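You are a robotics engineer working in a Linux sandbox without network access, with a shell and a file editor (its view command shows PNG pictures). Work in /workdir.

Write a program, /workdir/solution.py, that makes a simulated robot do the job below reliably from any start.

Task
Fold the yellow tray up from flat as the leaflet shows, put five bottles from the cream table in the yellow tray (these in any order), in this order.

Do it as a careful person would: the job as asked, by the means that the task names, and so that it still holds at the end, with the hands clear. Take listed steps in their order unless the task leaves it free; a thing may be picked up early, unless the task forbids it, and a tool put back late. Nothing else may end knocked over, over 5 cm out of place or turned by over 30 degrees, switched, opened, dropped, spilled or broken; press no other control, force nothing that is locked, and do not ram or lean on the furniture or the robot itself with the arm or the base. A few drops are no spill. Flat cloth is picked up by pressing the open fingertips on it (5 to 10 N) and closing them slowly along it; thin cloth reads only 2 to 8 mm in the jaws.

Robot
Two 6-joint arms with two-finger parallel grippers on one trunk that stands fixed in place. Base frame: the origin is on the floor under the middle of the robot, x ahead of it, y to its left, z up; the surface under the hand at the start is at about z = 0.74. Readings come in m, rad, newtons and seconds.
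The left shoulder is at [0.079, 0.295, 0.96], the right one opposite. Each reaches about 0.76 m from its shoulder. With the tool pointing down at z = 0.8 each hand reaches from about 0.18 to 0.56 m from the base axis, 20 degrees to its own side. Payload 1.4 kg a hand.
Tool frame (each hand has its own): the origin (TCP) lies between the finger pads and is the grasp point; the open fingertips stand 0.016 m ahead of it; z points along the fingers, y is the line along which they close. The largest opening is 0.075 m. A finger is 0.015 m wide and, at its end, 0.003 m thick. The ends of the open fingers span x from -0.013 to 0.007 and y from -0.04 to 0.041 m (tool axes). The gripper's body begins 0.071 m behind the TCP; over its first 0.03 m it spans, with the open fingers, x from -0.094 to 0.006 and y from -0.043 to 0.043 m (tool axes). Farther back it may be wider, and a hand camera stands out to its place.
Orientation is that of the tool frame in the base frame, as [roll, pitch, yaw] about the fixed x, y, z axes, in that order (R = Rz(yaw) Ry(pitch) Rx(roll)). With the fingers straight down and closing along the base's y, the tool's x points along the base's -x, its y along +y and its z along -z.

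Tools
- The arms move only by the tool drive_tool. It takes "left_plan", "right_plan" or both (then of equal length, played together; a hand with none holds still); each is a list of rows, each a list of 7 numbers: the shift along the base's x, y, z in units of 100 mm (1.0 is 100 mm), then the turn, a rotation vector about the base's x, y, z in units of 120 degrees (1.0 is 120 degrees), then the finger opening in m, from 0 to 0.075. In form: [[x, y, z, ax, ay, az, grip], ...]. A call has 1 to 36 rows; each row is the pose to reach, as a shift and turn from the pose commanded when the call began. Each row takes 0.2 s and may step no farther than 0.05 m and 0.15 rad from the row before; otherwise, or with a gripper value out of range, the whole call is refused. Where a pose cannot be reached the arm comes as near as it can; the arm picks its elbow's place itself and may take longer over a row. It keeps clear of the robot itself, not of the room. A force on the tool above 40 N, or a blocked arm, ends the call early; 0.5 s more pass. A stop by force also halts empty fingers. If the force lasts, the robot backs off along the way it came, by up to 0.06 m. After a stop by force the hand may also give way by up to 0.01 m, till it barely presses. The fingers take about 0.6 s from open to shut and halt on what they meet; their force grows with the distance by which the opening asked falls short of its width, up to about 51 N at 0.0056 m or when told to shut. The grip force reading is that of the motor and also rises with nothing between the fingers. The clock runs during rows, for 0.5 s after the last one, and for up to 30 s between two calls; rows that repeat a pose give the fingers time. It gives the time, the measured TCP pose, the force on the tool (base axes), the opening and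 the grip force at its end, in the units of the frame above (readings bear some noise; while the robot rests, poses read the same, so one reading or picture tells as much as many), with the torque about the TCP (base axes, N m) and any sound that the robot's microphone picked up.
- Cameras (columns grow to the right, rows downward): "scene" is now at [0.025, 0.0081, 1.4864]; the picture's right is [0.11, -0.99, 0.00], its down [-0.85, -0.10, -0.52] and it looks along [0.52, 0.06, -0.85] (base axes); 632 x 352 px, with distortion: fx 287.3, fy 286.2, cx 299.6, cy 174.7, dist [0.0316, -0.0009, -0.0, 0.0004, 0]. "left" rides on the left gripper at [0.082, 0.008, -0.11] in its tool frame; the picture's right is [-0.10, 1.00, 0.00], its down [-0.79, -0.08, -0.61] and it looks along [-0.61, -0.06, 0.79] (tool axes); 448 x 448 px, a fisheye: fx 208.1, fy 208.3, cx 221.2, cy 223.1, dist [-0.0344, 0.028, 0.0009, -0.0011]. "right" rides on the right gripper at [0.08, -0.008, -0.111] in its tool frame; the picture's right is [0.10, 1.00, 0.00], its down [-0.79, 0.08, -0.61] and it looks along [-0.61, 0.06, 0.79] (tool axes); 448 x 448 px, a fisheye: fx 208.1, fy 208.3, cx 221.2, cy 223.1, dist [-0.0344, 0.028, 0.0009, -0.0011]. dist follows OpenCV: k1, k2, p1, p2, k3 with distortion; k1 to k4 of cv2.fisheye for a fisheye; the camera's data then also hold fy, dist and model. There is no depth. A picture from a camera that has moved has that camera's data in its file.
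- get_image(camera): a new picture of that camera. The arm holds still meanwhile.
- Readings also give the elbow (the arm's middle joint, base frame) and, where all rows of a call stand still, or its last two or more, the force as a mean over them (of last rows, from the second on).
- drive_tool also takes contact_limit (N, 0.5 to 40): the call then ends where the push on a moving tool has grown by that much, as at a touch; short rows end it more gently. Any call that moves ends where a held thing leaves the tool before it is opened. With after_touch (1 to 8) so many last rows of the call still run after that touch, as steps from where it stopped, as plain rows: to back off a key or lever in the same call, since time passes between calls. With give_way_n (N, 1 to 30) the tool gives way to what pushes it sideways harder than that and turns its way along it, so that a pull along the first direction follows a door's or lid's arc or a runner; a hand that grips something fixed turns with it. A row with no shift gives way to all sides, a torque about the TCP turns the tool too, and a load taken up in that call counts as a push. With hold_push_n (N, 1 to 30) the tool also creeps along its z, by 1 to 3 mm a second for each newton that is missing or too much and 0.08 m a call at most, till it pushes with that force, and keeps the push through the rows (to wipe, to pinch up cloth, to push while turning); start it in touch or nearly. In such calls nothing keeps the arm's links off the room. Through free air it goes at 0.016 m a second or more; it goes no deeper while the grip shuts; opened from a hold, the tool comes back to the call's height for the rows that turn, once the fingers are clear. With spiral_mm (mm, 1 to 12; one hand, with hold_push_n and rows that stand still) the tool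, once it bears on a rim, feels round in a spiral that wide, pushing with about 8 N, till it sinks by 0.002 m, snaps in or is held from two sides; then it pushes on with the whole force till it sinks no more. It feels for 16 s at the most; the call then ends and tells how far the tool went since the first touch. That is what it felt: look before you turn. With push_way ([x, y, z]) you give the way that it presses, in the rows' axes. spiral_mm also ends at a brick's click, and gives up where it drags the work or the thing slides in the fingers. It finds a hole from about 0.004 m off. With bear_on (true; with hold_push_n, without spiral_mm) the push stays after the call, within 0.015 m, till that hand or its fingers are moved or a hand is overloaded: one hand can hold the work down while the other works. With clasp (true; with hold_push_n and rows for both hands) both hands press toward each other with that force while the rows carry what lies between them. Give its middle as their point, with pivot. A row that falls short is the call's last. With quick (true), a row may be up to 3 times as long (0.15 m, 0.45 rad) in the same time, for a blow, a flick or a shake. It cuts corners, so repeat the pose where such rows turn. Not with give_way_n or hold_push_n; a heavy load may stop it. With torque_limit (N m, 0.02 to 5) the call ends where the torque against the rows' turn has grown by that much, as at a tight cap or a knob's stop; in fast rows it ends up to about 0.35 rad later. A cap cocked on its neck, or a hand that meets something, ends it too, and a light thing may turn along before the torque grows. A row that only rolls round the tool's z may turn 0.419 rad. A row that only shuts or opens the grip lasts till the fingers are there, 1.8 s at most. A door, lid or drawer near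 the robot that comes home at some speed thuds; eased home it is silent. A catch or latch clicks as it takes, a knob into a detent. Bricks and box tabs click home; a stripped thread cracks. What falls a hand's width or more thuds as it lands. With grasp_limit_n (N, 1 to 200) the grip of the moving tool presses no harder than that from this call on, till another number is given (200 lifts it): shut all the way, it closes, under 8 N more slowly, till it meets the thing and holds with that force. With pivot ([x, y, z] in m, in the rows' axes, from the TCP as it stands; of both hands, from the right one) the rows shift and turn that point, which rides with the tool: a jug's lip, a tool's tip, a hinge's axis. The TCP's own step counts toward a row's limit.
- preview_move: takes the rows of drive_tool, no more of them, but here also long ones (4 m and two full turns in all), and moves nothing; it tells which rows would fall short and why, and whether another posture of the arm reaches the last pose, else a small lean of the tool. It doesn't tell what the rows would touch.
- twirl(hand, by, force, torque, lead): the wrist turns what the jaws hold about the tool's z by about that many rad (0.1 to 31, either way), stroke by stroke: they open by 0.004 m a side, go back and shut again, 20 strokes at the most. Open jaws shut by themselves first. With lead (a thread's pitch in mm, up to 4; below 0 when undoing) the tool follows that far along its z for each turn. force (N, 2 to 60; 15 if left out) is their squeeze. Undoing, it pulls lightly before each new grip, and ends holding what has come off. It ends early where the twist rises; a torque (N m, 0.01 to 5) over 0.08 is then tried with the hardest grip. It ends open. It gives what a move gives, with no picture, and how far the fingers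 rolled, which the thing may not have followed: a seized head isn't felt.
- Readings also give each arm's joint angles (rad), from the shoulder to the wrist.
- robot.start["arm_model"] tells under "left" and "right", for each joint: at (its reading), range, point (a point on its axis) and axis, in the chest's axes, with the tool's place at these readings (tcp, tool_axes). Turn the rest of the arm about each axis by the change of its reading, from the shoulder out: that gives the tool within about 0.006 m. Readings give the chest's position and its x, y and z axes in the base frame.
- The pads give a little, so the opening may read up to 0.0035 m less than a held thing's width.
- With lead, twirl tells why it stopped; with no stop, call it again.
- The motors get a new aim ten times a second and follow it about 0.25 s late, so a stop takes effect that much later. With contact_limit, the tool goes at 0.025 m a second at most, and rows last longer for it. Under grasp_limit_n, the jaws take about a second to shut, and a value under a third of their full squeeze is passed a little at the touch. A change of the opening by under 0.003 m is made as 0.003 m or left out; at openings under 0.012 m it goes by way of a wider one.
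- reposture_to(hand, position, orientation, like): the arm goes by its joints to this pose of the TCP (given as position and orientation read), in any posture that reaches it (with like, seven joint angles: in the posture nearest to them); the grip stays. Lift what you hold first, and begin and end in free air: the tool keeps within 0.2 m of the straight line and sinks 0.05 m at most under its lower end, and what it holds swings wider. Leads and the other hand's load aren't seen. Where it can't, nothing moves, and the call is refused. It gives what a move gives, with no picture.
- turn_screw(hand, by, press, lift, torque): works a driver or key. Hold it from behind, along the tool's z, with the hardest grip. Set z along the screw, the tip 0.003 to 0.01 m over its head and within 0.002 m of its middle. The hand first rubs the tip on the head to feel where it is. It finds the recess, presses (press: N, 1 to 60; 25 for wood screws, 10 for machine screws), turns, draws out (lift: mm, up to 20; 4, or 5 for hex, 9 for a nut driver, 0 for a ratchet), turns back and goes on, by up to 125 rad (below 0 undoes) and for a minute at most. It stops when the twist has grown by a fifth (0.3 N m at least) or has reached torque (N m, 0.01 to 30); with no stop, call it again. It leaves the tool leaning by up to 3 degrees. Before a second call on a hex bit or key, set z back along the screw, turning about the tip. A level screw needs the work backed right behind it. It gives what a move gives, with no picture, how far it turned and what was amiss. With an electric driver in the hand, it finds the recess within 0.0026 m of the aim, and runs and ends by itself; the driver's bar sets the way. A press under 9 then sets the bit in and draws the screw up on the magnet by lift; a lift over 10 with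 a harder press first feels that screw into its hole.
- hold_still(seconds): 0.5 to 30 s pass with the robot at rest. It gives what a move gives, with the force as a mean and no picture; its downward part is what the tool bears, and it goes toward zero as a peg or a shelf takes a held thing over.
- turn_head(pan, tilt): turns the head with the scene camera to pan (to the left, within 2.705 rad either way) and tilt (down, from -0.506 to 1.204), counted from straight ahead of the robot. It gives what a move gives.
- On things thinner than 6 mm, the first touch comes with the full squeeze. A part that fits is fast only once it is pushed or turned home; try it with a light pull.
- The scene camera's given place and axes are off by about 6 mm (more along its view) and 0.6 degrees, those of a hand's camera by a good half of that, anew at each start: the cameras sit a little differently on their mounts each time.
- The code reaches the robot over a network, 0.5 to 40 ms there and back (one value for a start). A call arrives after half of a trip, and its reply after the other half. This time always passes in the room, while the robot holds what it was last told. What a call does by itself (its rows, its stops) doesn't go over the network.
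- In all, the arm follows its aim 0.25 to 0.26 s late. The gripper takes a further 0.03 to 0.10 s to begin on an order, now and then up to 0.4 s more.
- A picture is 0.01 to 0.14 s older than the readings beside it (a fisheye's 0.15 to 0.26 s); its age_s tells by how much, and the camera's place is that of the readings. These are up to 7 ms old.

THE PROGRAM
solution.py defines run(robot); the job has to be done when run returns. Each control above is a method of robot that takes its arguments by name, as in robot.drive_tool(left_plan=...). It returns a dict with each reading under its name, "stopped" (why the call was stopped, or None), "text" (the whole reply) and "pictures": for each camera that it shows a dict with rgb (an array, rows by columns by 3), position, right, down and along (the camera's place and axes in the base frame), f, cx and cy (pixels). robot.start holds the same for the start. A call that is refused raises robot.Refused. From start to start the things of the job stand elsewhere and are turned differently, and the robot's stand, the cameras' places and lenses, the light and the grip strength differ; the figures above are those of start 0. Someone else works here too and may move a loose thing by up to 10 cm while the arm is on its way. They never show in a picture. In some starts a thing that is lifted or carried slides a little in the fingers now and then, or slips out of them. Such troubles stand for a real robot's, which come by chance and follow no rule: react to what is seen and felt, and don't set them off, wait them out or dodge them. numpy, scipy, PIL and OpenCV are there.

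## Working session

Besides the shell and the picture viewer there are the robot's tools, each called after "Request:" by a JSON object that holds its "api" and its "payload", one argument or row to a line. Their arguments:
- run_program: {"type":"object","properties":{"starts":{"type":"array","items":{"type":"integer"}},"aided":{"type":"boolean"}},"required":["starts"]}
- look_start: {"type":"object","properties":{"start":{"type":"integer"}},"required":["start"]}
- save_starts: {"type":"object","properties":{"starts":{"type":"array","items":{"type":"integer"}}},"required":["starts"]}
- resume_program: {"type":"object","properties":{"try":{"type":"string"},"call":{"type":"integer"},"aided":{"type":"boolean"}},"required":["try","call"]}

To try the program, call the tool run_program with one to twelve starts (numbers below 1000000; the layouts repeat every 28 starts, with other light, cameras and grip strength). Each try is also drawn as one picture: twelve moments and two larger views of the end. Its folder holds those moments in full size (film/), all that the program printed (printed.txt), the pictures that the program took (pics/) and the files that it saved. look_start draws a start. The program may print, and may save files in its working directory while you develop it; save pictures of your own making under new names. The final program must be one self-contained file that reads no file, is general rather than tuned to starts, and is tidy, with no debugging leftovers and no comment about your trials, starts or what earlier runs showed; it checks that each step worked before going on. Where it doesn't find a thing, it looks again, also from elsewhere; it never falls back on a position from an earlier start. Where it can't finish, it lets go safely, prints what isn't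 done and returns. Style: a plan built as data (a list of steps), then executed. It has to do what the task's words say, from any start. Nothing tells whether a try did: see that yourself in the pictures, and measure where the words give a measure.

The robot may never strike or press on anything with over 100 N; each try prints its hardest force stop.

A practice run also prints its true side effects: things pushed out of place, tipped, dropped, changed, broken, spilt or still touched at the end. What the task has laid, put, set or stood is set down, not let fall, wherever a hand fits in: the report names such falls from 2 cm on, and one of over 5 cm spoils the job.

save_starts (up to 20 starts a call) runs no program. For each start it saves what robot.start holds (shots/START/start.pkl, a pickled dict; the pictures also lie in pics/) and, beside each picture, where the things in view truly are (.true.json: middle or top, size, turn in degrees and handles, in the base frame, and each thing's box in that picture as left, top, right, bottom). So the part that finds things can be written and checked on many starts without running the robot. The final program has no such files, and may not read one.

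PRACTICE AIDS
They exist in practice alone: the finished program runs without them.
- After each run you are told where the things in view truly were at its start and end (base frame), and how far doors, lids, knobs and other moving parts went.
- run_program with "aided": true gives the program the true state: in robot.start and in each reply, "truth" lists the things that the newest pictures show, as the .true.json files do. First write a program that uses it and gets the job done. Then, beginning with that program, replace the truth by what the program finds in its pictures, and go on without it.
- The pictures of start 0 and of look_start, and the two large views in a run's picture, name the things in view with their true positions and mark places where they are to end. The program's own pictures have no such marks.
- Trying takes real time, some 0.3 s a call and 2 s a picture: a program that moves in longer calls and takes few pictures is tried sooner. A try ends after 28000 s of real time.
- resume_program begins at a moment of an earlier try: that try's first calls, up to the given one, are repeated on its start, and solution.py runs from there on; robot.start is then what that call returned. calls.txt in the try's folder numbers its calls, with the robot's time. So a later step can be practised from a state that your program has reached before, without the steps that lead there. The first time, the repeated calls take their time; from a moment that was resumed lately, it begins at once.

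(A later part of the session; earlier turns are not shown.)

```bash
cd /workdir; cut -c1-130 $(ls -d runs/* | sort -V | tail -1)/out.txt | sed 's/  */ /g' | head -50
```

```text
('084_start20', '10', '267', -1) 0.0
{'e': -1, 'tilt': 30}
 > 268 right roll_end {'tilt': 20} m8
squeeze 88.7/83.4/165.4 w 15.4 gf 56 z 24.8 u 100.7 f [-1. 2. 3.] tray [483. 170.] clicks 0
off 52.2/57.0/97.5 w 69.7 gf 0 z 85.2 u 111.3 f [-1. 1. 4.] tray [483. 170.] clicks 0
 fit 295 OK [[137, 98], [57, 50]] moved [1.1 0.8] -0.0 o-=55 | 52
 > 295 right roll_again {'tilt': 20} m8
 fit 297 OK [[113, 96]] moved [-0.5 0. ] 0.1 | w+=88 w-=92 e--=88 o-=52 t-=57 i-=40
 go 298 lag [-2.5 0. -0.6] f [0.2 0. 0.2] w 0.0697 
 go 299 lag [-2.3 -0.2 -2.4] f [-0.2 -0.5 1.2] w 0.0697 
 go 300 lag [-0.7 -2.6 0.2] f [ 0. -0. 0.8] w 0.0697 
 go 301 lag [-0.3 -4.1 -1.2] f [0.1 0.5 0.8] w 0.0697 o-=58
 go 302 lag [-0. -1.2 1.3] f [0.3 0.9 0.1] w 0.0697 o-=65
 go 303 lag [-0.4 -3. -0.6] f [ 0.4 1.5 -0. ] w 0.0699 o-=67
 go 304 lag [-0.7 -3. -1.1] f [0.1 1.5 0.9] w 0.0699 o-=73
 go 305 lag [-1.1 1.8 -2.1] f [-0.5 0.3 2.4] w 0.0467 e+-=89 o-=82
 go 306 lag [ 0.9 -0.2 3.5] f [-0. 1.1 1.1] w 0.0437 t-=59
 go 307 lag [0.9 1.6 4.1] f [-0. 0.9 0.9] w 0.0437 o-=84 t-=62
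 go 308 lag [0.9 2. 4.3] f [-0.9 -0.1 3. ] w 0.0409 o-=86 t-=66 i-=44
 go 309 lag [0.4 0.7 7.8] f [-0.7 0.1 2.2] w 0.038 o-=83 t-=69 i-=47
 go 310 lag [0.5 0.8 9. ] f [-0.4 0.2 1.6] w 0.0352 o-=85 t-=72 i-=50
 go 311 lag [1.2 2.6 5.2] f [-0.2 0.1 0.4] w 0.0322 o-=88 t-=77 i-=57
 go 312 lag [1.8 2.8 6.9] f [ 0.3 0.2 -2.1] w 0.0294 i-=61
 go 313 lag [0.8 2.8 5.3] f [-0.3 -0.2 -0.4] w 0.0235 t-=83 i-=68
 go 314 lag [6.3 4.6 7.5] f [-0.2 -0.1 -1.9] w 0.0347 i-=60
 go 315 lag [6.9 4.6 5.3] f [-0.4 -0.1 -1.7] w 0.0085 o-=90 t-=68 i-=112
 go 316 lag [ 3.3 -1.5 -5.7] f [-1.8 -0.7 4.2] w 0.0133 i-=109
 go 317 lag [ 3. -1.9 -5.4] f [-2. -0.8 5.2] w 0.0083 i-=112
 go 318 lag [ 0.4 -0.7 -6.7] f [-2.2 -1.3 6.9] w 0.0133 t-=73 i-=105
 go 319 lag [-2.5 0.7 -2.8] f [ 0.1 -0.2 0.7] w 0.0304 
 fit 321 OK [[96, 86], [31, 29]] moved [ 1.8 -2.9] -0.5 o-=90 | 90
 > 321 right press_ridge {'tilt': 30, 'roll': 90} m8
 fit 323 OK [[66, 51]] moved [-1.3 0.3] -0.3 | 
 go 324 lag [ 0.1 1.4 -1.1] f [ 0.2 -0.1 -0.2] w 0.0 t-=75 i-=104
 note: 325 ['heard: click, click']
 go 325 lag [-1. -0.7 -1.2] f [ 0.3 0.1 -0.6] w 0.0 t-=84 i-=95
end 89.5/84.3/179.1 w 0.0 gf 45 z 90.8 u 107.7 f [ 0. -0. -1.] tray [484. 169.] clicks 0
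cpu 3 s
```

```bash
cd /workdir && wc -l src/*.py && cat mk3.sh dev/z3.py && cat src/i_job.py
```

```text
    74 src/a_math.py
    93 src/b_kin.py
    98 src/c_cam.py
   181 src/d_rig.py
   147 src/e_tray.py
   181 src/f_sight.py
   168 src/g_room.py
   338 src/h_moves.py
   232 src/i_job.py
   476 src/j_steps.py
    36 src/k_plan.py
  2024 total
#!/bin/bash
cd /workdir; cat src/*.py dev/h.py dev/spy.py "$@" dev/tail.py > solution.py; cat src/*.py dev/h.py > tmp/L.py; python3 -m py_compile solution.py
def run(robot):
    j=Job(robot); DEV['loud']=True; DEV['keep']=True; steps(j)

# ---------------------------------------------------------------- looking and getting about

TABLE = .74
HOME = {side: Way([.29, y, 1.01], aimed(0, 25), OPEN) for side, y in zip(SIDES, (.26, -.26))}
ALOFT = {side: Way([.30, y, 1.16], aimed(0, 40), OPEN) for side, y in zip(SIDES, (.29, -.29))}


class Hands:
    """What is known of the tray and the room, and moves made with that knowledge."""

    def __init__(self, robot):
        self.rig = Rig(robot)
        self.arms = self.rig.arms
        self.rng = np.random.default_rng(1)
        self.tray, self.room, self.surveyed = Tray([.45, .1, TABLE], 0), None, False
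        self.unsure = set()         # creases that were bent since they were last seen
        self.locked = set()         # creases that a latched end holds
        self.loaded = []            # the bottles in the tray, in its frame

    def bottles(self):
        return self.room.bottles + [Bottle(self.tray.at(bottle.foot)) for bottle in self.loaded]

    def free(self, side, spheres):
        """The least gap between an arm, in each of some postures, and everything else."""
        gaps = [self.room.gaps(spheres), spheres[..., 2] - TABLE - BULK - (0 if self.surveyed else HEIGHT),
                self.tray.distances(spheres).min(-1) - BULK]
        gaps += [bottle.distance(spheres) - BULK for bottle in self.bottles()]
        return np.minimum(np.min(gaps, (0, -1)), apart(spheres, self.arms[OTHER[side]].spheres()) - .02)

    def travel(self, side, way):
        """Take a hand through free air to a waypoint in the base frame, round whatever is in the way."""
        arm = self.arms[side]
        chain = arm.chain
        end, room = chain.ik(way.tcp - arm.error, way.R)
        if room < -.05:
            raise Trouble(f'the {side} hand cannot reach that far')

        def raised(q, shift):
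            p, R = chain.fk(q)[:2]
            return np.clip(chain.ik(p + shift, R)[0], chain.range[:, 0] + .06, chain.range[:, 1] - .06)

        def route(vias):
            knots = A([arm.goal, *vias, end])
            along = np.r_[0, np.cumsum(np.linalg.norm(np.diff(knots, axis=0) * [1.3, 1.3, 1.3, 1, 1, .7], axis=1) + 1e-6)]
            count = math.ceil(along[-1] / .1) + 2
            share = np.arange(1, count + 1) / count
            eased = (share - .1 * np.sin(2 * np.pi * share)) * along[-1]
            path = np.stack([np.interp(eased, along, joint) for joint in knots.T], 1)
            grips = arm.grip + (way.grip - arm.grip) * np.clip(2 * share - .5, 0, 1)
            gaps = self.free(side, chain.spheres(np.r_[[arm.goal], path], np.r_[arm.grip, grips]))
            wanted = np.minimum(.02, np.minimum(gaps[0] + .03 * eased, gaps[-1] + .03 * (along[-1] - eased)))
            return (gaps[1:] - wanted).min() - .001 * along[-1], path, grips

        middle, home = (arm.goal + end) / 2, chain.ik(HOME[side].tcp, HOME[side].R)[0]
        plans = [[]] + [[raised(arm.goal, UP * a), raised(middle, UP * b), raised(end, UP * c)] for a, b, c in (
            (0, .05, 0), (.04, .08, .04), (.08, .12, .08), (.13, .16, .13))] + [[raised(arm.goal, UP * .06), home, raised(end, UP * .06)]]
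        plans += [[raised(q, self.rng.normal(0, .04, 3) + UP * .07) for q in (arm.goal, middle, end)] for _ in range(40)]
        routes = []
        for vias in plans:
            routes.append(route(vias))
            if routes[-1][0] > -.005:
                break
        _, path, grips = max(routes, key=lambda r: r[0])
        if max(r[0] for r in routes) < -.02:
            raise Trouble(f'no free way for the {side} hand')
        self.rig.drive(side, path, grips, np.zeros((len(path), 6)), np.zeros((len(path), 3)))

    def rest(self, side, ahead=()):
        """Take an idle hand home, or aloft if the other arm is in the way, now or in some postures ahead."""
        arm, others = self.arms[side], A([self.arms[OTHER[side]].spheres(), *ahead])
        way = max(HOME[side], ALOFT[side], key=lambda way: min(apart(arm.spheres_at(way), others).min(), .05))
        if np.linalg.norm(arm.aim().p - way.p) > .025 or arm.grip < OPEN:
            self.travel(side, way)

    def go_home(self):
        for side in SIDES * 2:
            self.rest(side)

    def go(self, side, ways, step=.012, **options):
        """Follow waypoints given in the tray frame."""
        bends = {hinge: angle for way in ways for hinge, angle in way.shape.items() if hinge not in self.locked}
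        self.unsure.update(bends)
        self.rig.move(side, [way.but(-self.arms[side].error) for way in self.tray.place(ways)], step, **options)
        self.tray.angles.update(bends)

    def push(self, side, ways, limit):
        """Follow waypoints one by one against a load, each time adding the force that was felt at the last."""
        load = NO_FORCE
        for way in ways:
            self.go(side, [way.but(force=load)], .006)
            load = self.arms[side].felt(way.tool) @ self.tray.T
            if np.linalg.norm(load) > limit:
                raise Trouble(f'the {side} hand met too much resistance')

    def where(self, side, tool=TIP):
        return self.tray.local(self.arms[side].point(tool) + self.arms[side].error)

    def picture(self, name):
        """A picture for seeing the tray in, with the bottles masked."""
        camera = self.rig.picture(name)
        for bottle in self.bottles():
            camera.hide(bottle.foot + np.outer([.015, .035, .058], bottle.axis), np.full(3, .023))
        return camera

    def fit(self, cameras, hinges=()):
        """Fit the tray and some of its creases to the pictures, and tell whether they agree."""
        tray, hinges = self.tray.folded({}), [hinge for hinge in HINGES if hinge in hinges]
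        if hinges:
            track(tray, cameras, hinges)
            tray = tray.folded(self.tray.angles)
        for hinge in reversed(hinges):
            if hinge[0] == 'outer':
                guess(tray, cameras, hinge)
        for hinge in hinges:
            if hinge[0] in ('wall', 'ear'):
                guess(tray, cameras, hinge)
        loose = [hinge for hinge in hinges if hinge[0] == 'wall' or (hinge[0] in ('ear', 'outer') and tray.angles[hinge] <= TURNED_IN)]
        expected, agreed = track(tray, cameras, loose).sum(0)
        if agreed < max(20, expected / 2):
            return False
        self.tray = tray
        self.unsure -= set(hinges)
        return True

    def look(self, side, hinges=(), tool=TIP):
        """Learn from a hand's camera where the hand truly is beside the tray, and with the scene camera how some creases stand."""
        arm, camera = self.arms[side], self.picture(side)
        if not self.fit([camera, self.picture('scene')] if hinges else [camera], hinges):
            raise Trouble(f'the {side} camera does not show the tray as expected')
        place, axes = arm.mounted()
        arm.error = camera.p + camera.R @ axes.T @ (tool - place) - arm.point(tool)

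    def land(self, side, way):
        """Bring a fingertip down onto the table by sight."""
        arm, height = self.arms[side], 1
        self.go(side, [way.but(UP * .008)], .02)
        for _ in range(6):
            self.look(side, tool=way.tool)
            miss, last, height = way.p - self.where(side, way.tool), height, arm.point(way.tool)[2]
            if miss[2] > -.0003 or (miss[2] > -.002 and last - height < .0007):
                return
            astray = np.hypot(*miss[:2]) > .003 and miss[2] < -.004
            miss[2] = miss[2] + .004 if astray else max(miss[2] - .001, -.005)
            self.rig.move(side, [arm.aim(way.tool).but(self.tray.T @ miss, rows=2)], .004)

    def viewpoints(self, side, count):
        """Unlike postures from which a hand's camera sees much of the blank."""
        arm, rng, n = self.arms[side], self.rng, 1500
        tips = self.tray.centre + rng.uniform([-.25, -.25, .095], [.04, .25, .13], (n, 3))
        bearing = np.degrees(np.arctan2(*(tips - arm.chain.points[0]).T[1::-1]))
        R = A([aimed(b + rng.uniform(-50, 50), rng.uniform(0, 35), rng.uniform(-90, 90)) for b in bearing])
        q, room = arm.chain.ik(tips - R @ TIP, R)
        q, R, tips = (column[room > .15] for column in (q, R, tips))
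        place, axes = arm.mounted()
        corners = np.concatenate(self.tray.outlines())
        rays = unit((corners - (tips + R @ (place - TIP))[:, None]) @ R @ axes)
        seen = ((rays[..., 2] > .62) & (rays[..., 1] < .05)).sum(1) * (self.free(side, arm.chain.spheres(q, OPEN)) > .012)
        q, chosen = q[seen >= min(.6 * seen.max(), np.sort(seen)[-30:][0]) + 1e-9], [arm.goal]
        for _ in range(count):
            chosen.append(q[np.argmax(np.linalg.norm((q[:, None] - chosen) * [2, 2, 2, 1, 1, .6], axis=2).min(1))])
        p, R = arm.chain.fk(sorted(chosen[1:], key=lambda q: q[5]))[:2]
        return [Way(tcp + axes @ TIP, axes, OPEN) for tcp, axes in zip(p, R)]

    def calibrate(self):
        blank, views = self.tray, {}
        for side, arm in self.arms.items():
            self.rig.picture(side)
            for way in self.viewpoints(side, 6):
                with contextlib.suppress(Trouble):
                    self.travel(side, way)
                camera, seen = self.rig.picture(side), self.tray.folded({})
                (expected, agreed), = track(seen, [camera], radii=(30, 22, 16, 12, 8, 6, 4, 3, 3, 3))
                if agreed > max(40, .7 * expected):
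                    views.setdefault(arm, []).append((camera, seen))
                    self.tray = calibrate(views, blank)
            if len(views.get(arm, ())) < 4:
                raise Trouble(f'the {side} camera did not make out the blank')
            self.travel(side, HOME[side])
        for arm in views:
            arm.doubt = A([.003] * 3 + [.012] * 3)

    def margins(self, choice, tray, others=(), shortlist=200, firm=(), loose=None):
        """For each setting, the least room to the arm's limits, the room, the other arm's spheres and the bottles."""
        chain = self.arms[choice.side].chain
        q, room = chain.ik(tray.at(choice.p), tray.T @ choice.R)
        bound = np.minimum(room.min(1) / 10, choice.own)
        listed = np.argsort(choice.costs - np.minimum(bound, ENOUGH))[:shortlist]
        spheres = chain.spheres(q[listed], choice.grip[listed])
        gaps = [self.room.gaps(spheres).min(-1), self.room.bottle_gaps(spheres, BULK, firm, loose)]
        margins = np.full(len(bound), -1.)
        margins[listed] = np.minimum(bound[listed], np.min(gaps + [apart(spheres, other) + .005 for other in others], (0, 2)))
        return np.minimum(margins, ENOUGH)

    def best(self, choice, tray, margins):
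        index, chain = np.argmax(margins + 2 * np.minimum(margins + .001, 0) - choice.costs), self.arms[choice.side].chain
        q = chain.ik(tray.at(choice.p[index]), tray.T @ choice.R[index])[0]
        return Work(choice, index, margins[index], margins[index] - choice.costs[index], chain.spheres(q, choice.grip[index]))

    def choose(self, choice, others=(), **options):
        return self.best(choice, self.tray, self.margins(choice, self.tray, others, **options))

    def leeway(self, tray, firm):
        """How far the tray keeps from the room and the bottles, and its floor from the table's edge."""
        floor, rim = tray.at(np.c_[PANELS['floor'][3], np.zeros(4)]), tray.rim()
        return min(self.room.gaps(rim, .004).min(), floor[:, 0].min() - self.room.near - .005, self.room.bottle_gaps(rim, .01, firm) - .002)

    def placing(self, tray, hold, choices, firm=()):
        """Where a hand with this hold should slide the tray for the work ahead: stations on the way, hold and works."""
        room, start, merit, best = self.room, self.leeway(tray, firm), -1, ([tray], None, [])
        places = [Tray([x, y, TABLE], yaw, tray.angles) for x in np.arange(max(room.near + .08, .34), .58, .02)
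                  for y in np.arange(room.right + .2, min(room.left - .2, .3), .035) for yaw in range(-42, 43, 12)]
        efforts = [.01 * np.linalg.norm(place.centre - tray.centre) + 2e-5 * abs(place.yaw - tray.yaw) + .001 for place in places]
        holding = self.margins(hold, tray, firm=firm)
        least = sum((choice.costs + np.maximum(ENOUGH - choice.own, 0)).min() for choice in choices)
        for cost, place in sorted([(0, tray), *zip(efforts, places)], key=lambda pair: pair[0]):
            if holding.max() - least - cost <= merit + .0015:
                break
            margin, works = min(holding.max(), self.leeway(place, firm) + .002), []
            for choice in choices:
                if margin - cost <= merit:
                    break
                works.append(self.best(choice, place, self.margins(choice, place, shortlist=6, firm=firm)))
                margin, cost = min(margin, works[-1].margin), cost + works[-1].margin - works[-1].merit
            if margin - cost > merit:
                stations = [Tray(tray.centre + (place.centre - tray.centre) * f, tray.yaw + (place.yaw - tray.yaw) * f, tray.angles)
                            for f in np.linspace(0, 1, 6)]
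                margins = np.min([holding, *(self.margins(hold, station, firm=firm) for station in stations[1::2])], 0)
                grip = self.best(hold, tray, np.minimum(margins, margin))
                if grip.merit - cost > merit and min(self.leeway(station, firm) for station in stations) >= min(start, 0) - .002:
                    merit, best = grip.merit - cost, (stations, grip, works)
        return best
```

```bash
cd /workdir && cat src/j_steps.py
```

```text
# ---------------------------------------------------------------- the steps of the job

SPOTS = [(-.027, .064), (-.027, -.064), (0, 0), (.027, .064), (.027, -.064)]      # for the bottles; the near ones are filled first


def swept(works=(), trays=()):
    """The low spheres (x, y, z, radius) of some works and of the tray at some places, where no bottle may stand."""
    spheres = [np.c_[work.spheres.reshape(-1, 3), np.tile(BULK, len(work.spheres))] for work in works]
    for tray in trays:
        spheres += [np.insert(tray.rim(), 3, .008, 1), np.insert(tray.at(np.outer([-.05, 0, .05], Y)), 3, .06, 1)]
    spheres = np.concatenate(spheres)
    return spheres[spheres[:, 2] - spheres[:, 3] < TABLE + HEIGHT + .012]


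def clearance(bottle, zone):
    return (bottle.distance(zone[:, :3]) - zone[:, 3]).min(initial=1)


class Job(Hands):
    """The work on the tray and the bottles. Each step looks at what it has done, and raises Trouble if that fell short."""

    def __init__(self, robot):
        super().__init__(robot)
        self.hold, self.stage = None, None      # the work by which a hand holds the tray, and for what stage
        self.zone = np.zeros((0, 4))            # what the folding is expected to sweep

    # ---- taking stock

    def survey(self):
        """Find the blank, learn the arms' errors from views of it, and map the table."""
        if self.surveyed:
            return
        self.tray = self.find_blank()
        self.go_home()
        before = self.tray = self.find_blank()
        self.calibrate()
        after = self.find_blank()
        if np.linalg.norm(after.centre - before.centre) > .006 or abs(after.yaw - before.yaw) > 2:
            raise Trouble('the blank was moved')
        cameras, centre = [self.rig.picture(name) for name in ('scene', *SIDES)], self.tray.centre
        if not self.fit(cameras):
            raise Trouble('the cameras disagree about the blank')
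        for camera in cameras:
            camera.p = camera.p + centre - self.tray.centre
        self.tray.centre = centre
        self.rig.scene = cameras[0].p, cameras[0].R
        self.room.find_edges(cameras, self.tray)
        self.room.find_bottles(cameras, self.tray)
        self.room.find_leaflet(cameras[0], self.tray)
        self.surveyed = True

    def find_blank(self):
        camera, blank = self.rig.picture('scene'), self.tray.folded({})
        locate(blank, camera, range(-88, 90, 4))
        track(blank, [camera])
        self.room = Room(blank)
        return blank

    def inspect(self):
        """With both hands out of the way, find the tray, its shape and the bottles anew."""
        self.let_go()
        cameras = [self.rig.picture(name) for name in ('scene', *SIDES)]
        places = [(camera.p, camera.R) for camera in cameras]
        if not self.fit(cameras, self.unsure):
            for camera, place in zip(cameras, places):
                camera.p, camera.R = place
            locate(self.tray, cameras[0], self.tray.yaw + np.arange(-60, 61, 4))
            if not self.fit(cameras, self.unsure):
                raise Trouble('the tray was not made out')
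        self.count_bottles(cameras)

    def recover(self):
        """After a mishap, an end that is rolled in but not latched may have sprung open."""
        self.unsure |= {('outer', e) for e in (1, -1) if self.tray.angles['top', e] > CURLED} - self.locked
        self.inspect()

    def count_bottles(self, cameras):
        """Tell the bottles that stand in the tray from the others; those put there earlier may be hidden by now."""
        self.room.find_bottles(cameras, self.tray)
        found = [(bottle, bottle.seen_from(self.tray)) for bottle in self.room.bottles]
        inside = {bottle: own for bottle, own in found if len(self.locked) == len(HINGES) and own.standing and (abs(own.foot[:2]) < [HALF_WIDTH, HALF_LENGTH]).all()}
        hidden = [bottle for bottle in self.loaded if all(own.distance(bottle.middle) > .01 for _, own in found)]
        self.room.bottles = [bottle for bottle, _ in found if bottle not in inside]
        self.loaded = [*inside.values(), *hidden[:max(BOTTLES - len(found), 0)]]

    def search(self):
        """Look for bottles from above the tray too."""
        self.inspect()
        cameras = [self.rig.picture(name) for name in ('scene', *SIDES)]
        for side, arm in self.arms.items():
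            bearing = math.degrees(math.atan2(*(self.tray.centre - arm.chain.points[0])[1::-1]))
            self.travel(side, Way(self.tray.centre + swing(X, bearing, Y) * -.02 + UP * .13, aimed(bearing, 5), OPEN))
            cameras.append(self.rig.picture(side))
            self.go_home()
        self.fit(cameras)
        self.count_bottles(cameras)

    def let_go(self):
        """Open both hands, draw them back along their fingers and take them home."""
        for side in sorted(SIDES, key=lambda side: bool(self.hold) and side == self.hold.side):
            arm = self.arms[side]
            if self.free(side, arm.spheres()[None])[0] < .01 and arm.point()[2] < TABLE + .075:
                here = Way(arm.point(), arm.pose()[1], arm.grip)
                self.rig.move(side, let_off(here, min(max(arm.width + .02, .03), OPEN)), .015, grasp_limit_n=200)
        if self.tray.angles['wall', -1] > 60 and not self.locked:
            self.tray.angles['wall', -1] = springback(100)
            self.unsure.discard(('wall', -1))
        self.hold = self.stage = None
        self.go_home()

    # ---- preparing a move

    def begin(self, choice):
        """Choose how to do a move, go to its start and look from there."""
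        other = [self.arms[OTHER[choice.side]].spheres()]
        work = self.choose(choice, other, firm=self.room.bottles)
        if work.margin < -.004 or any(clearance(bottle, swept([work])) < -.002 for bottle in self.room.bottles):
            zone = swept([self.choose(choice, other)], [self.tray])
            self.inspect()
            self.make_room(zone)
            raise Trouble(f'the {work.side} hand had no room to {work.script.__name__.replace("_", " ")}')
        self.approach(work)
        return work

    def approach(self, work):
        if not self.hold:
            self.rest(OTHER[work.side], work.spheres)
        self.travel(work.side, self.tray.place(work.phases(self.tray)['near'])[0])
        self.look(work.side)

    def play(self, work, *phases, step=.012, **options):
        ways = work.phases(self.tray)
        self.go(work.side, sum((ways[phase] for phase in phases), []), step, **options)

    def steady(self, stage):
        """Have the hand that does not work in this stage hold the near wall, with the tray where the other can work."""
        if self.stage == stage:
            return
        e = 1 if stage == -1 else -1
        stations, grip, ahead = None, None, work_ahead(self.tray.angles, stage)
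        if self.hold and self.hold.side == HAND_AT[e]:
            hold = Choice(self.hold.side, clamp, self.tray.angles, **self.hold.setting)
            stations, grip, _ = self.placing(self.tray, hold, ahead, self.room.bottles)
        if grip and grip.margin > .002:
            self.slide(grip, stations)
        else:
            if self.hold:
                self.inspect()
            hold = ways_to_clamp(self.tray.angles, e)
            if self.choose(hold).margin < .003:
                self.fetch(ways_to_clamp(self.tray.angles, -e), [hold, *ahead])
                self.inspect()
            self.fetch(hold, ahead)
        self.stage = stage

    def fetch(self, hold, ahead):
        """Take hold of the near wall and slide the tray to where the work ahead can be done."""
        def plan(firm):
            stations, grip, works = self.placing(self.tray, hold, ahead, firm)
            if grip is None or grip.margin < -.004:
                raise Trouble('no place was found to work on the tray')
            return (grip, stations), swept([grip, *works], stations)

        grip, stations = self.cleared(plan)
        self.take_hold(grip)
        self.slide(grip, stations)

    def slide(self, grip, stations):
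        arm, here = self.arms[grip.side], stations[0]
        if stations[-1].yaw == here.yaw and (stations[-1].centre == here.centre).all():
            return
        held = arm.aim().but(p=here.local(arm.aim().p), R=here.T.T @ arm.aim().R, force=NO_FORCE)
        ways = [station.place([held.but(UP * .003)])[0] for station in stations]
        self.rest(OTHER[grip.side], [arm.spheres_at(way) for way in ways])
        self.rig.move(grip.side, [ways[0].but(rows=2), *ways[1:], ways[-1].but(-UP * .003, rows=2),
                                  ways[-1].but(-UP * .003, force=-10 * UP, rows=3)], .012, .06)
        self.tray = stations[-1].folded(self.tray.angles)
        if not self.fit([self.picture('scene'), self.picture(OTHER[grip.side])]):
            raise Trouble('the tray did not follow the hand')

    def take_hold(self, work):
        self.approach(work)
        self.play(work, 'near', 'straddle')
        self.play(work, 'pinch', grasp_limit_n=200)
        if not .001 < self.arms[work.side].width < .005:
            raise Trouble('the near wall is not between the fingers')
        self.rig.move(work.side, [self.arms[work.side].aim().but(force=-12 * UP, rows=2)])
        self.hold = work

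    # ---- folding

    def crease_near_wall(self):
        """Pin the blank where it lies with one hand and crease the near wall with the other."""
        shape = self.tray.angles
        if shape['wall', -1] >= CREASED:
            return

        def plan(firm):
            plans = []
            for e in (1, -1):
                raised = {**shape, ('ear', -1, e): max(shape['ear', -1, e], 20)}
                works = [self.choose(choice, firm=firm) for choice in (ways_to_flick(shape, -1, e), ways_to_stroke(raised, -1, e))]
                other = np.r_[works[0].spheres[::4], works[1].spheres[::2]]
                works.append(self.choose(ways_to_pin({**shape, ('wall', -1): 80}, -1, e), other, firm=firm))
                plans.append((min(work.merit for work in works) + .003 * (shape['ear', -1, e] > 11), e, works))
            _, e, works = max(plans, key=lambda plan: plan[0])
            return (e, works[2]), swept(works, [self.tray])

        if not len(self.zone):
            self.forecast()
        e, work = self.cleared(plan)
        self.approach(work)
        self.play(work, 'near', 'press')
        self.hold = work
        self.crease(-1, e)
        self.inspect()

    def crease_far_wall(self):
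        if self.tray.angles['wall', 1] < CREASED:
            self.steady('wall')
            self.crease(1, 1)

    def crease(self, s, e):
        """Raise an ear off the table and swing its wall up by it, until the wall stays up far enough to be clamped."""
        wall, ear = ('wall', s), ('ear', s, e)
        for _ in range(9):
            shape = self.tray.angles
            if shape[wall] >= CREASED:
                return
            if shape[ear] < 11 and shape[wall] < 14:
                work = self.begin(ways_to_flick(shape, s, e))
                self.land(work.side, work.phases(self.tray)['land'][0])
                self.play(work, 'lift', step=.02)
            else:
                work = self.begin(ways_to_stroke(shape, s, e))
                phases = work.phases(self.tray)
                self.go(work.side, phases['near'] + phases['scoop'] + phases['pinch'], .008, grasp_limit_n=200)
                if not .001 < self.arms[work.side].width < .006:
                    raise Trouble('the ear is not between the fingers')
                self.go(work.side, phases['swing'])
                self.rig.wait(20 if 55 < work.setting['top'] < 85 else 2)
                self.go(work.side, phases['leave'])
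            self.look(work.side, [wall, ear])
        raise Trouble('the wall does not stay up')

    def stand_far_wall(self):
        if self.tray.angles['wall', 1] >= STANDING or self.tray.angles['ear', 1, 1] > TURNED_IN:
            return
        self.steady('wall')
        work = self.begin(ways_to_overfold(self.tray.angles, 1))
        self.play(work, 'near', 'straddle')
        self.play(work, 'pinch')
        if not .001 < self.arms[work.side].width < .009:
            raise Trouble('the far wall is not between the fingers')
        phases = work.phases(self.tray, depth=np.clip(self.where(work.side)[2], .009, .03))
        self.go(work.side, phases['swing'])
        self.rig.wait(20)
        self.go(work.side, phases['leave'])
        self.look(work.side, [('wall', 1), ('ear', 1, 1)])
        if self.tray.angles['wall', 1] < STANDING:
            raise Trouble('the far wall does not stand')

    def turn_ear_in(self, s, e):
        ear = 'ear', s, e
        if self.tray.angles[ear] > TURNED_IN:
            return
        self.steady(e)
        work = self.begin(ways_to_fold_ear(self.tray.angles, s, e))
        phases = work.phases(self.tray)
        self.go(work.side, phases['near'] + phases['sweep'])
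        self.go(work.side, phases['pinch'] + phases['leave'])
        self.look(work.side, [ear])
        if self.tray.angles[ear] <= TURNED_IN:
            raise Trouble('the ear sprang back')

    def lift_flap(self, e):
        if self.tray.angles['outer', e] + self.tray.angles['top', e] > LIFTED:
            return
        self.steady(e)
        work = self.begin(ways_at_flap(raise_flap, self.tray.angles, e))
        self.play(work, 'near', 'wait')
        held = self.arms[self.hold.side].aim()
        eased = held.but(force=NO_FORCE)
        self.rig.move(self.hold.side, [eased.but(rows=2), eased.but(UP * .028, rows=4)])
        self.play(work, 'slip')
        self.rig.move(self.hold.side, [eased.but(rows=4), held.but(rows=3)])
        self.play(work, 'bend', 'leave')
        self.look(work.side, [('outer', e)])
        if self.tray.angles['outer', e] <= LIFTED:
            raise Trouble('the end flap stayed down')

    def close_end(self, e):
        """Roll the flap over the ears and click its tabs into the floor."""
        if ('inner', e) in self.locked:
            return
        self.steady(e)
        for _ in range(3):
            if not self.tray.rolled(e):
                self.snap(self.roll(e))
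            elif not self.rig.clicked:
                self.snap(self.begin(ways_at_flap(latch, self.tray.angles, e)))
            if self.tray.rolled(e):
                self.press_home(e)
                if self.rig.clicked:
                    self.locked |= {hinge for hinge in HINGES if hinge[0] == 'wall' or hinge[-1] == e}
                    self.tray.angles.update(dict.fromkeys(self.locked, 90))
                    self.unsure -= self.locked
                    self.rig.clicked = False
                    return
                self.look(HAND_AT[e], [('outer', e)])
        raise Trouble('the tabs did not click home')

    def roll(self, e):
        """Roll a flap in, and give the work that follows, for which the hand is then in place."""
        shape = self.tray.angles
        work = self.begin(ways_at_flap(roll_again if shape['top', e] + shape['inner', e] > 85 else roll_end, shape, e))
        phases = work.phases(self.tray)
        self.go(work.side, phases['near'] + phases['behind'])
        self.push(work.side, phases['push'], 16)
        work.script, self.rig.clicked = latch, False
        return work

    def snap(self, work):
        """Work the tabs into their slots. The squeeze also shows just where the end is."""
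        side, flat = work.side, 0
        self.play(work, 'straddle')
        for _ in range(4):
            self.play(work, 'squeeze', grasp_limit_n=200)
            width = self.arms[side].width
            if not .006 < width < .02:
                raise Trouble('the end is not between the fingers')
            self.tray.centre = self.tray.at(Y * (self.where(side) - work.phases(self.tray)['squeeze'][0].p))
            phases, flat = work.phases(self.tray, width=width), flat + (width < .0105)
            self.go(side, phases['drag'])
            if self.rig.clicked or flat == 2:
                break
        self.go(side, phases['leave'])
        if not self.rig.clicked:
            self.look(side, [('outer', work.setting['e'])])

    def press_home(self, e):
        work = self.begin(ways_to_press(self.tray.angles, e))
        self.play(work, 'near', 'above')
        phases = work.phases(self.tray)
        miss = Y * (phases['above'][0].p - self.where(work.side))
        self.go(work.side, [way.but(miss) for way in phases['press']] + phases['leave'])

    # ---- bottles

    def forecast(self):
        """Reckon what the later stages will sweep, so that a bottle is seldom set aside twice."""
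        tray, zones = self.tray.folded({('wall', -1): 45}), []
        for stage, e in (('wall', -1), (1, -1), (-1, 1)):
            hold, ahead = ways_to_clamp(tray.angles, e), work_ahead(tray.angles, stage)
            if self.margins(hold, tray).max() < .003:
                hold, ahead = ways_to_clamp(tray.angles, -e), [hold, *ahead]
            stations, grip, works = self.placing(tray, hold, ahead)
            zones.append(swept([grip, *works] if grip else [], stations))
            tray = stations[-1].folded(UPRIGHT if stage == 'wall' else {('ear', s, stage): 90 for s in (1, -1)})
        self.zone = np.concatenate(zones)

    def cleared(self, plan):
        """Make a plan and clear the zone that it sweeps; where a bottle cannot be moved, plan anew round it."""
        firm = []
        while True:
            result, zone = plan(firm)
            stuck = self.make_room(zone, firm)
            if not stuck:
                return result
            firm += stuck

    def make_room(self, zone, firm=()):
        """Set aside the bottles that stand in a zone, and give those for which no way was found."""
        for _ in range(BOTTLES + 1):
            blocking = [bottle for bottle in self.room.bottles if bottle not in firm and clearance(bottle, zone) < .006]
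            plan = self.plan_carry(blocking, lambda bottle: self.parking(bottle, zone), (-45, 0, 45))
            if not plan:
                break
            self.move_bottle(*plan)
        self.go_home()
        return blocking

    def parking(self, bottle, zone):
        """A few good places for a bottle outside a zone, with their costs."""
        room = self.room
        feet = Map([room.near + .035, room.right + .04], [.68, room.left - .07], TABLE, .02).points.reshape(-1, 3)
        middles, others = feet + UP * HEIGHT / 2, [other for other in room.bottles if other is not bottle]
        around = np.min([room.gaps(middles, .06), self.tray.distances(middles).min(-1) - .055,
                         *(other.distance(middles) - .045 for other in others)], 0)
        reach = np.min([length((feet - arm.chain.points[0])[:, :2]) for arm in self.arms.values()], 0)
        feet, reach = (column[(around > 0) & (reach < .6)] for column in (feet, reach))
        now, later = (A([clearance(Bottle(foot), spheres) for foot in feet]) for spheres in (zone, self.zone))
        costs = (.5 * np.maximum(.018 - now, 0) + 1. * (now < .008) + .08 * np.maximum(.025 - later, 0)
                 + .01 * length(feet - bottle.foot) + .015 * abs(reach - .42))
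        places = {}
        while len(places) < 4 and len(costs) and costs.min() < 1:
            foot = feet[np.argmin(costs)]
            places[tuple(self.tray.local(foot))] = costs.min()
            costs[length(feet - foot) < .05] = 1
        return places

    def plan_carry(self, bottles, places, headings):
        """A good way to take one of some bottles to one of its places (tray frame, with costs), and that bottle."""
        reaches = [(length((bottle.foot - arm.chain.points[0])[:2]), side, bottle) for bottle in bottles for side, arm in self.arms.items()]
        plans = []
        for reach, side, bottle in sorted(reaches, key=lambda row: row[0]):
            others, goals = [other for other in self.bottles() if other is not bottle], {}
            for place, cost in places(bottle).items():
                line = np.linspace(bottle.middle, self.tray.at(place) + UP * .03, 30)
                rise = (.095 if any(other.distance(line).min() < RADIUS + .006 for other in others)
                        else .068 if self.tray.distances(line).min() < .04 else .025)
                goals[(*place, rise)] = cost + .02 * rise
            if not goals or reach > .68:
                continue
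            idle = self.arms[OTHER[side]].spheres_at(ALOFT[OTHER[side]])
            choice = ways_to_carry(side, self.tray, self.arms[side].chain.points[0], bottle, goals, headings)
            plans.append((self.choose(choice, [idle], firm=others, loose=()), bottle))
            if plans[-1][0].merit > min(ENOUGH - .003 - choice.costs.min(), .003) and plans[-1][0].margin > .004:
                break
        return max((plan for plan in plans if plan[0].margin > -.004), key=lambda plan: plan[0].merit, default=None)

    def move_bottle(self, work, bottle):
        side, arm, goal, rise = work.side, self.arms[work.side], A(work.setting['goal'][:3]), work.setting['goal'][3]
        self.rest(OTHER[side], work.spheres)
        arm.error = np.zeros(3)
        self.travel(side, self.tray.place(work.phases(self.tray)['near'])[0])
        if refine(bottle, [self.rig.picture(side)], self.tray, (.016, .004)) < .45:
            raise Trouble('the bottle is no longer there')
        ways = work.phases(self.tray, bottle=bottle.seen_from(self.tray))
        self.go(side, ways['near'] + ways['down'])
        self.go(side, ways['shut'], grasp_limit_n=25)
        if not .032 < arm.width < .041:
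            raise Trouble('the bottle is not between the fingers')
        inside, below = goal[2] > CARD / 2, min(self.where(side, ways['shut'][0].tool)[2] - ways['shut'][0].p[2], 0)
        try:
            self.go(side, ways['carry'], .02, carrying=True)
            bottle.foot, bottle.axis = self.tray.at(goal) + UP * rise, UP
            if inside:
                self.look(side)
            self.go(side, [way.but(UP * below) for way in ways['lower']], .01, carrying=True)
        except Trouble:
            if arm.width > .03:
                here = Way(self.where(side), self.tray.T.T @ arm.pose()[1], arm.grip)
                self.go(side, [here.but(p=[*here.p[:2], ways['back'][0].p[2] - TIP[2]]), *ways['back']])
            raise
        self.go(side, [way.but(UP * below) for way in ways['leave']], grasp_limit_n=200)
        bottle.foot = self.tray.at(goal)
        if inside:
            self.room.bottles.remove(bottle)
            self.loaded.append(Bottle(goal))

    def load(self, count):
        """Have this many bottles stand in the tray. One that cannot be put there in one go is first set down elsewhere."""
        if self.hold:
            self.inspect()
        self.zone = self.zone[:0]
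        for _ in range(4):
            if not self.room.bottles and len(self.loaded) < count:
                self.search()
            if len(self.loaded) >= count:
                return
            spots = {(v, u, CARD): .003 * np.sign(v) for v, u in SPOTS if all(bottle.distance(A([v, u, .03])) > RADIUS for bottle in self.loaded)}
            spots = {spot: cost - min(spots.values()) for spot, cost in spots.items()}
            plan = (self.plan_carry(self.room.bottles, lambda bottle: spots, (-20, 0, 20))
                    or self.plan_carry(self.room.bottles, lambda bottle: self.parking(bottle, A([[*bottle.middle, .04]])), (-45, 0, 45)))
            if not plan:
                break
            self.move_bottle(*plan)
        raise Trouble('no way was found to move a bottle' if self.room.bottles else 'no more bottles were found')

    def check(self):
        self.inspect()
        if len(self.loaded) < BOTTLES:
            raise Trouble('a bottle is not in its place')
```

```bash
cd /workdir && cat src/k_plan.py src/d_rig.py
```

```text
# ---------------------------------------------------------------- the plan

WALLS, ENDS = {1: 'far', -1: 'near'}, {1: 'left', -1: 'right'}
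PLAN = [
    ('survey the table', Job.survey, ()),
    ('crease the near wall', Job.crease_near_wall, ()),
    ('crease the far wall', Job.crease_far_wall, ()),
    ('stand the far wall up', Job.stand_far_wall, ()),
    *((f'turn in the {WALLS[s]} {ENDS[e]} ear', Job.turn_ear_in, (s, e)) for e in (1, -1) for s in (1, -1)),
    *((f'lift the {ENDS[e]} flap', Job.lift_flap, (e,)) for e in (-1, 1)),
    *((f'roll the {ENDS[e]} end in and latch it', Job.close_end, (e,)) for e in (1, -1)),
    *((f'put bottle {count} in the tray', Job.load, (count,)) for count in range(1, BOTTLES + 1)),
    ('take the hands clear and check the result', Job.check, ()),
]
TRIES = 4           # of each step


def run(robot):
    """Go through the plan. After a mishap, take stock and go through it again; steps that are done are passed over."""
    job, mishaps = Job(robot), [0] * len(PLAN)
    while max(mishaps) < TRIES:
        index = 0
        try:
            if job.surveyed:
                job.recover()
            for index, (_, step, arguments) in enumerate(PLAN):
                step(job, *arguments)
            return
        except (Trouble, robot.Refused) as trouble:
            print(f'{PLAN[index][0]}: {trouble}')
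            mishaps[index] += 1
    with contextlib.suppress(Trouble, robot.Refused):
        job.let_go()
    print('Not done:', '; '.join(name for name, *_ in PLAN[index:]))

# ---------------------------------------------------------------- moving the soft arms

OPEN = .075
TIP = A([0, 0, .016])
STIFFNESS = A([80., 80, 80, 10, 10, 10])                # N m / rad
FRICTION = A([.005, .015, .008, .012, .010, .007])      # rad by which a joint trails its command
STRAIN = .14                                            # rad; a joint that is held off by much more counts as blocked
NO_FORCE = np.zeros(3)


class Way:
    """A waypoint: where a point of the tool is to be, the force that it exerts there, and the creases' angles by then."""

    def __init__(self, p, R, grip, force=NO_FORCE, tool=TIP, rows=1, shape=None):
        self.p, self.R, self.grip, self.force = A(p, float), R, grip, A(force, float)
        self.tool, self.rows, self.shape = tool, rows, shape or {}

    @property
    def tcp(self):
        return self.p - self.R @ self.tool

    def but(self, shift=0, **changes):
        return Way(**{**vars(self), 'p': self.p + shift, **changes})


def trace(start, ways, step=.03, turn_step=.1):
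    """TCP places, axes, openings, forces and tool points along straight lines through the waypoints."""
    rows = []
    tcp, R, grip, force = start.tcp, start.R, start.grip, start.force
    for way in ways:
        first, spin = tcp + R @ way.tool, rotvec(way.R @ R.T)
        count = max(way.rows, math.ceil(max(np.linalg.norm(way.p - first) / step, np.linalg.norm(spin) / turn_step) - .05))
        for f in np.arange(1, count + 1) / count:
            axes = turn(spin * f) @ R
            rows.append((first + (way.p - first) * f - axes @ way.tool, axes, grip + (way.grip - grip) * f,
                         force + (way.force - force) * f, way.tool))
        tcp, R, grip, force, _ = rows[-1]
    return [A(column) for column in zip(*rows)]


class Arm:
    """One arm: its readings, its goal, and what the hand camera has taught about its errors."""

    def __init__(self, side, start):
        self.side, self.sign = side, 1 if side == 'left' else -1
        self.chain = Chain(start['arm_model'][side], A(start['chest position']), A(start['chest axes']))
        self.read = self.goal = self.order = self.chain.at
        self.grip = self.width = start[side + '_grip_width']
        self.force, self.heading = NO_FORCE, np.zeros(6)
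        self.offset, self.play, self.friction = np.zeros(6), np.full(6, .005), FRICTION
        self.mount, self.mount_shift, self.mount_turn = None, np.zeros(3), np.zeros(3)
        self.error, self.doubt = np.zeros(3), A([.02] * 3 + [.07] * 3)
        self.in_step = True

    def joints(self):
        return self.read + self.offset - self.play * self.heading

    def pose(self):
        return self.chain.fk(self.joints())[:2]

    def mounted(self, shift=None, twist=None):
        """The hand camera's true place and axes in the tool frame."""
        shift, twist = (self.mount_shift, self.mount_turn) if shift is None else (shift, twist)
        return TIP + turn(twist) @ (self.mount[0] + shift - TIP), turn(twist) @ self.mount[1]

    def point(self, tool=TIP):
        p, R = self.pose()
        return p + R @ tool

    def aim(self, tool=TIP):
        """The waypoint last driven to."""
        p, R = self.chain.fk(self.goal)[:2]
        return Way(p + R @ tool, R, self.grip, self.force, tool)

    def levers(self, q, tool):
        p, R, points, axes = self.chain.fk(q)
        return np.cross(axes, (p + (R @ tool[..., None])[..., 0])[..., None, :] - points)

    def felt(self, tool=TIP):
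        """The force that the tool exerts, from how far the joints stand off their commands."""
        weight = 1 / (STIFFNESS * FRICTION)
        torque = STIFFNESS * (self.order - self.read - self.friction * self.heading)
        return np.linalg.lstsq(self.levers(self.joints(), tool) * weight[:, None], torque * weight, rcond=None)[0]

    def spheres(self):
        return self.chain.spheres(self.joints(), self.grip)

    def spheres_at(self, way):
        return self.chain.spheres(self.chain.ik(way.tcp, way.R)[0], way.grip)


class Rig:
    """The robot's controls, with the joints' give, friction and offsets made up for."""

    def __init__(self, robot):
        self.robot = robot
        self.arms = {side: Arm(side, robot.start) for side in SIDES}
        self.reply, self.clicked, self.scene = robot.start, False, None

    def note(self, reply):
        if 'left_position' in reply:
            self.reply = reply
            for side, arm in self.arms.items():
                arm.read, arm.width = A(reply[side + '_joint angles'])[JOINTS], reply[side + '_grip_width']
        self.clicked |= 'click' in reply['text']
        return reply

    def move(self, side, ways, step=.03, turn_step=.1, **options):
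        arm = self.arms[side]
        p, R, grips, forces, tools = trace(arm.aim(), ways, step, turn_step)
        q, room = arm.chain.ik(p, R)
        if room.min() < -.05:
            raise Trouble(f'the {side} hand cannot reach that far')
        self.drive(side, q, grips, (arm.levers(q, tools) @ forces[..., None])[..., 0], forces, **options)

    def drive(self, side, path, grips, torques, forces, carrying=False, **options):
        """Follow a path of joint angles."""
        arm, other = self.arms[side], self.arms[OTHER[side]]
        steps, lapses = list(zip(path, grips, torques, forces)), 0
        while steps:
            if not arm.in_step:
                self.get_in_step(side)
            rows, goal, heading, order = [], arm.goal, arm.heading, arm.order
            for index, (q, grip, torque, force) in enumerate(steps):
                heading = np.clip(heading + (q - goal) / .003, -1, 1)
                give = torque / STIFFNESS
                target = q - arm.offset + heading * (arm.friction + arm.play) + give / max(abs(give).max() / STRAIN, 1)
                target = np.clip(target, arm.chain.range[:, 0] + .005, arm.chain.range[:, 1] - .005)
                (p0, p1), (R0, R1) = arm.chain.fk([order, target])[:2]
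                count = math.ceil(max(np.linalg.norm(p1 - p0) / .045, np.linalg.norm(rotvec(R1 @ R0.T)) / .14, .1))
                if len(rows) + count > 36:
                    break
                rows += [(order + (target - order) * k / count, q, heading, grip, force, index) for k in range(1, count + 1)]
                goal, order = q, target
            p, R = arm.chain.fk([arm.order] + [row[0] for row in rows])[:2]
            plan = np.c_[(p[1:] - p[0]) * 10, rotvec(R[1:] @ R[0].T) / math.radians(120),
                         np.clip([row[3] for row in rows], 0, OPEN)]
            reply = self.note(self.robot.drive_tool(**{side + '_plan': plan.tolist()}, **options))
            stop = reply['stopped'] or ('out of reach' if 'out of reach' in reply['text'] else None)
            where = re.search(r'row (\d+)', stop or '')
            arm.order, arm.goal, arm.heading, arm.grip, arm.force, index = rows[min(int(where[1]), len(rows)) - 1 if where else -1]
            steps = steps[index + (not stop):]
            if reply['stopped']:
                other.order, other.in_step = other.read, False
            if stop:
                arm.order, arm.goal, arm.force, arm.in_step = arm.read, arm.joints(), NO_FORCE, False
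                lapses += 1
                if 'left the tool' not in stop or carrying or lapses > 3:
                    raise Trouble(f'the {side} arm was stopped: {stop}')
                if other.force.any():
                    self.move(other.side, [other.aim().but(rows=3)], carrying=True)

    def get_in_step(self, side):
        """After a stop of either arm the commanded pose is unknown; command it anew."""
        arm = self.arms[side]
        p, R = arm.chain.fk(arm.order)[:2]
        with contextlib.suppress(self.robot.Refused):
            self.note(self.robot.reposture_to(hand=side, position=p.tolist(), like=np.insert(arm.order, 2, 0).tolist(),
                                              orientation=Rotation.from_matrix(R).as_euler('xyz').tolist()))
            arm.in_step = True

    def wait(self, seconds):
        self.note(self.robot.hold_still(seconds=seconds))

    def picture(self, name):
        camera = Camera(self.note(self.robot.get_image(camera=name))['pictures'][name])
        if name in SIDES:
            arm = self.arms[name]
            R = Rotation.from_euler('xyz', self.reply[name + '_orientation']).as_matrix()
            arm.mount = R.T @ (camera.p - self.reply[name + '_position']), R.T @ camera.R
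            camera.read, camera.heading, camera.doubt = arm.read, arm.heading, arm.doubt
            (p, R), (place, axes) = arm.pose(), arm.mounted()
            camera.p, camera.R = p + R @ place, R @ axes
        elif self.scene:
            camera.p, camera.R, camera.doubt = *self.scene, A([.002] * 3 + [.003] * 3)
        for side, arm in self.arms.items():
            if side != name:
                camera.hide(arm.spheres(), RADII * 1.2)
        return camera
```

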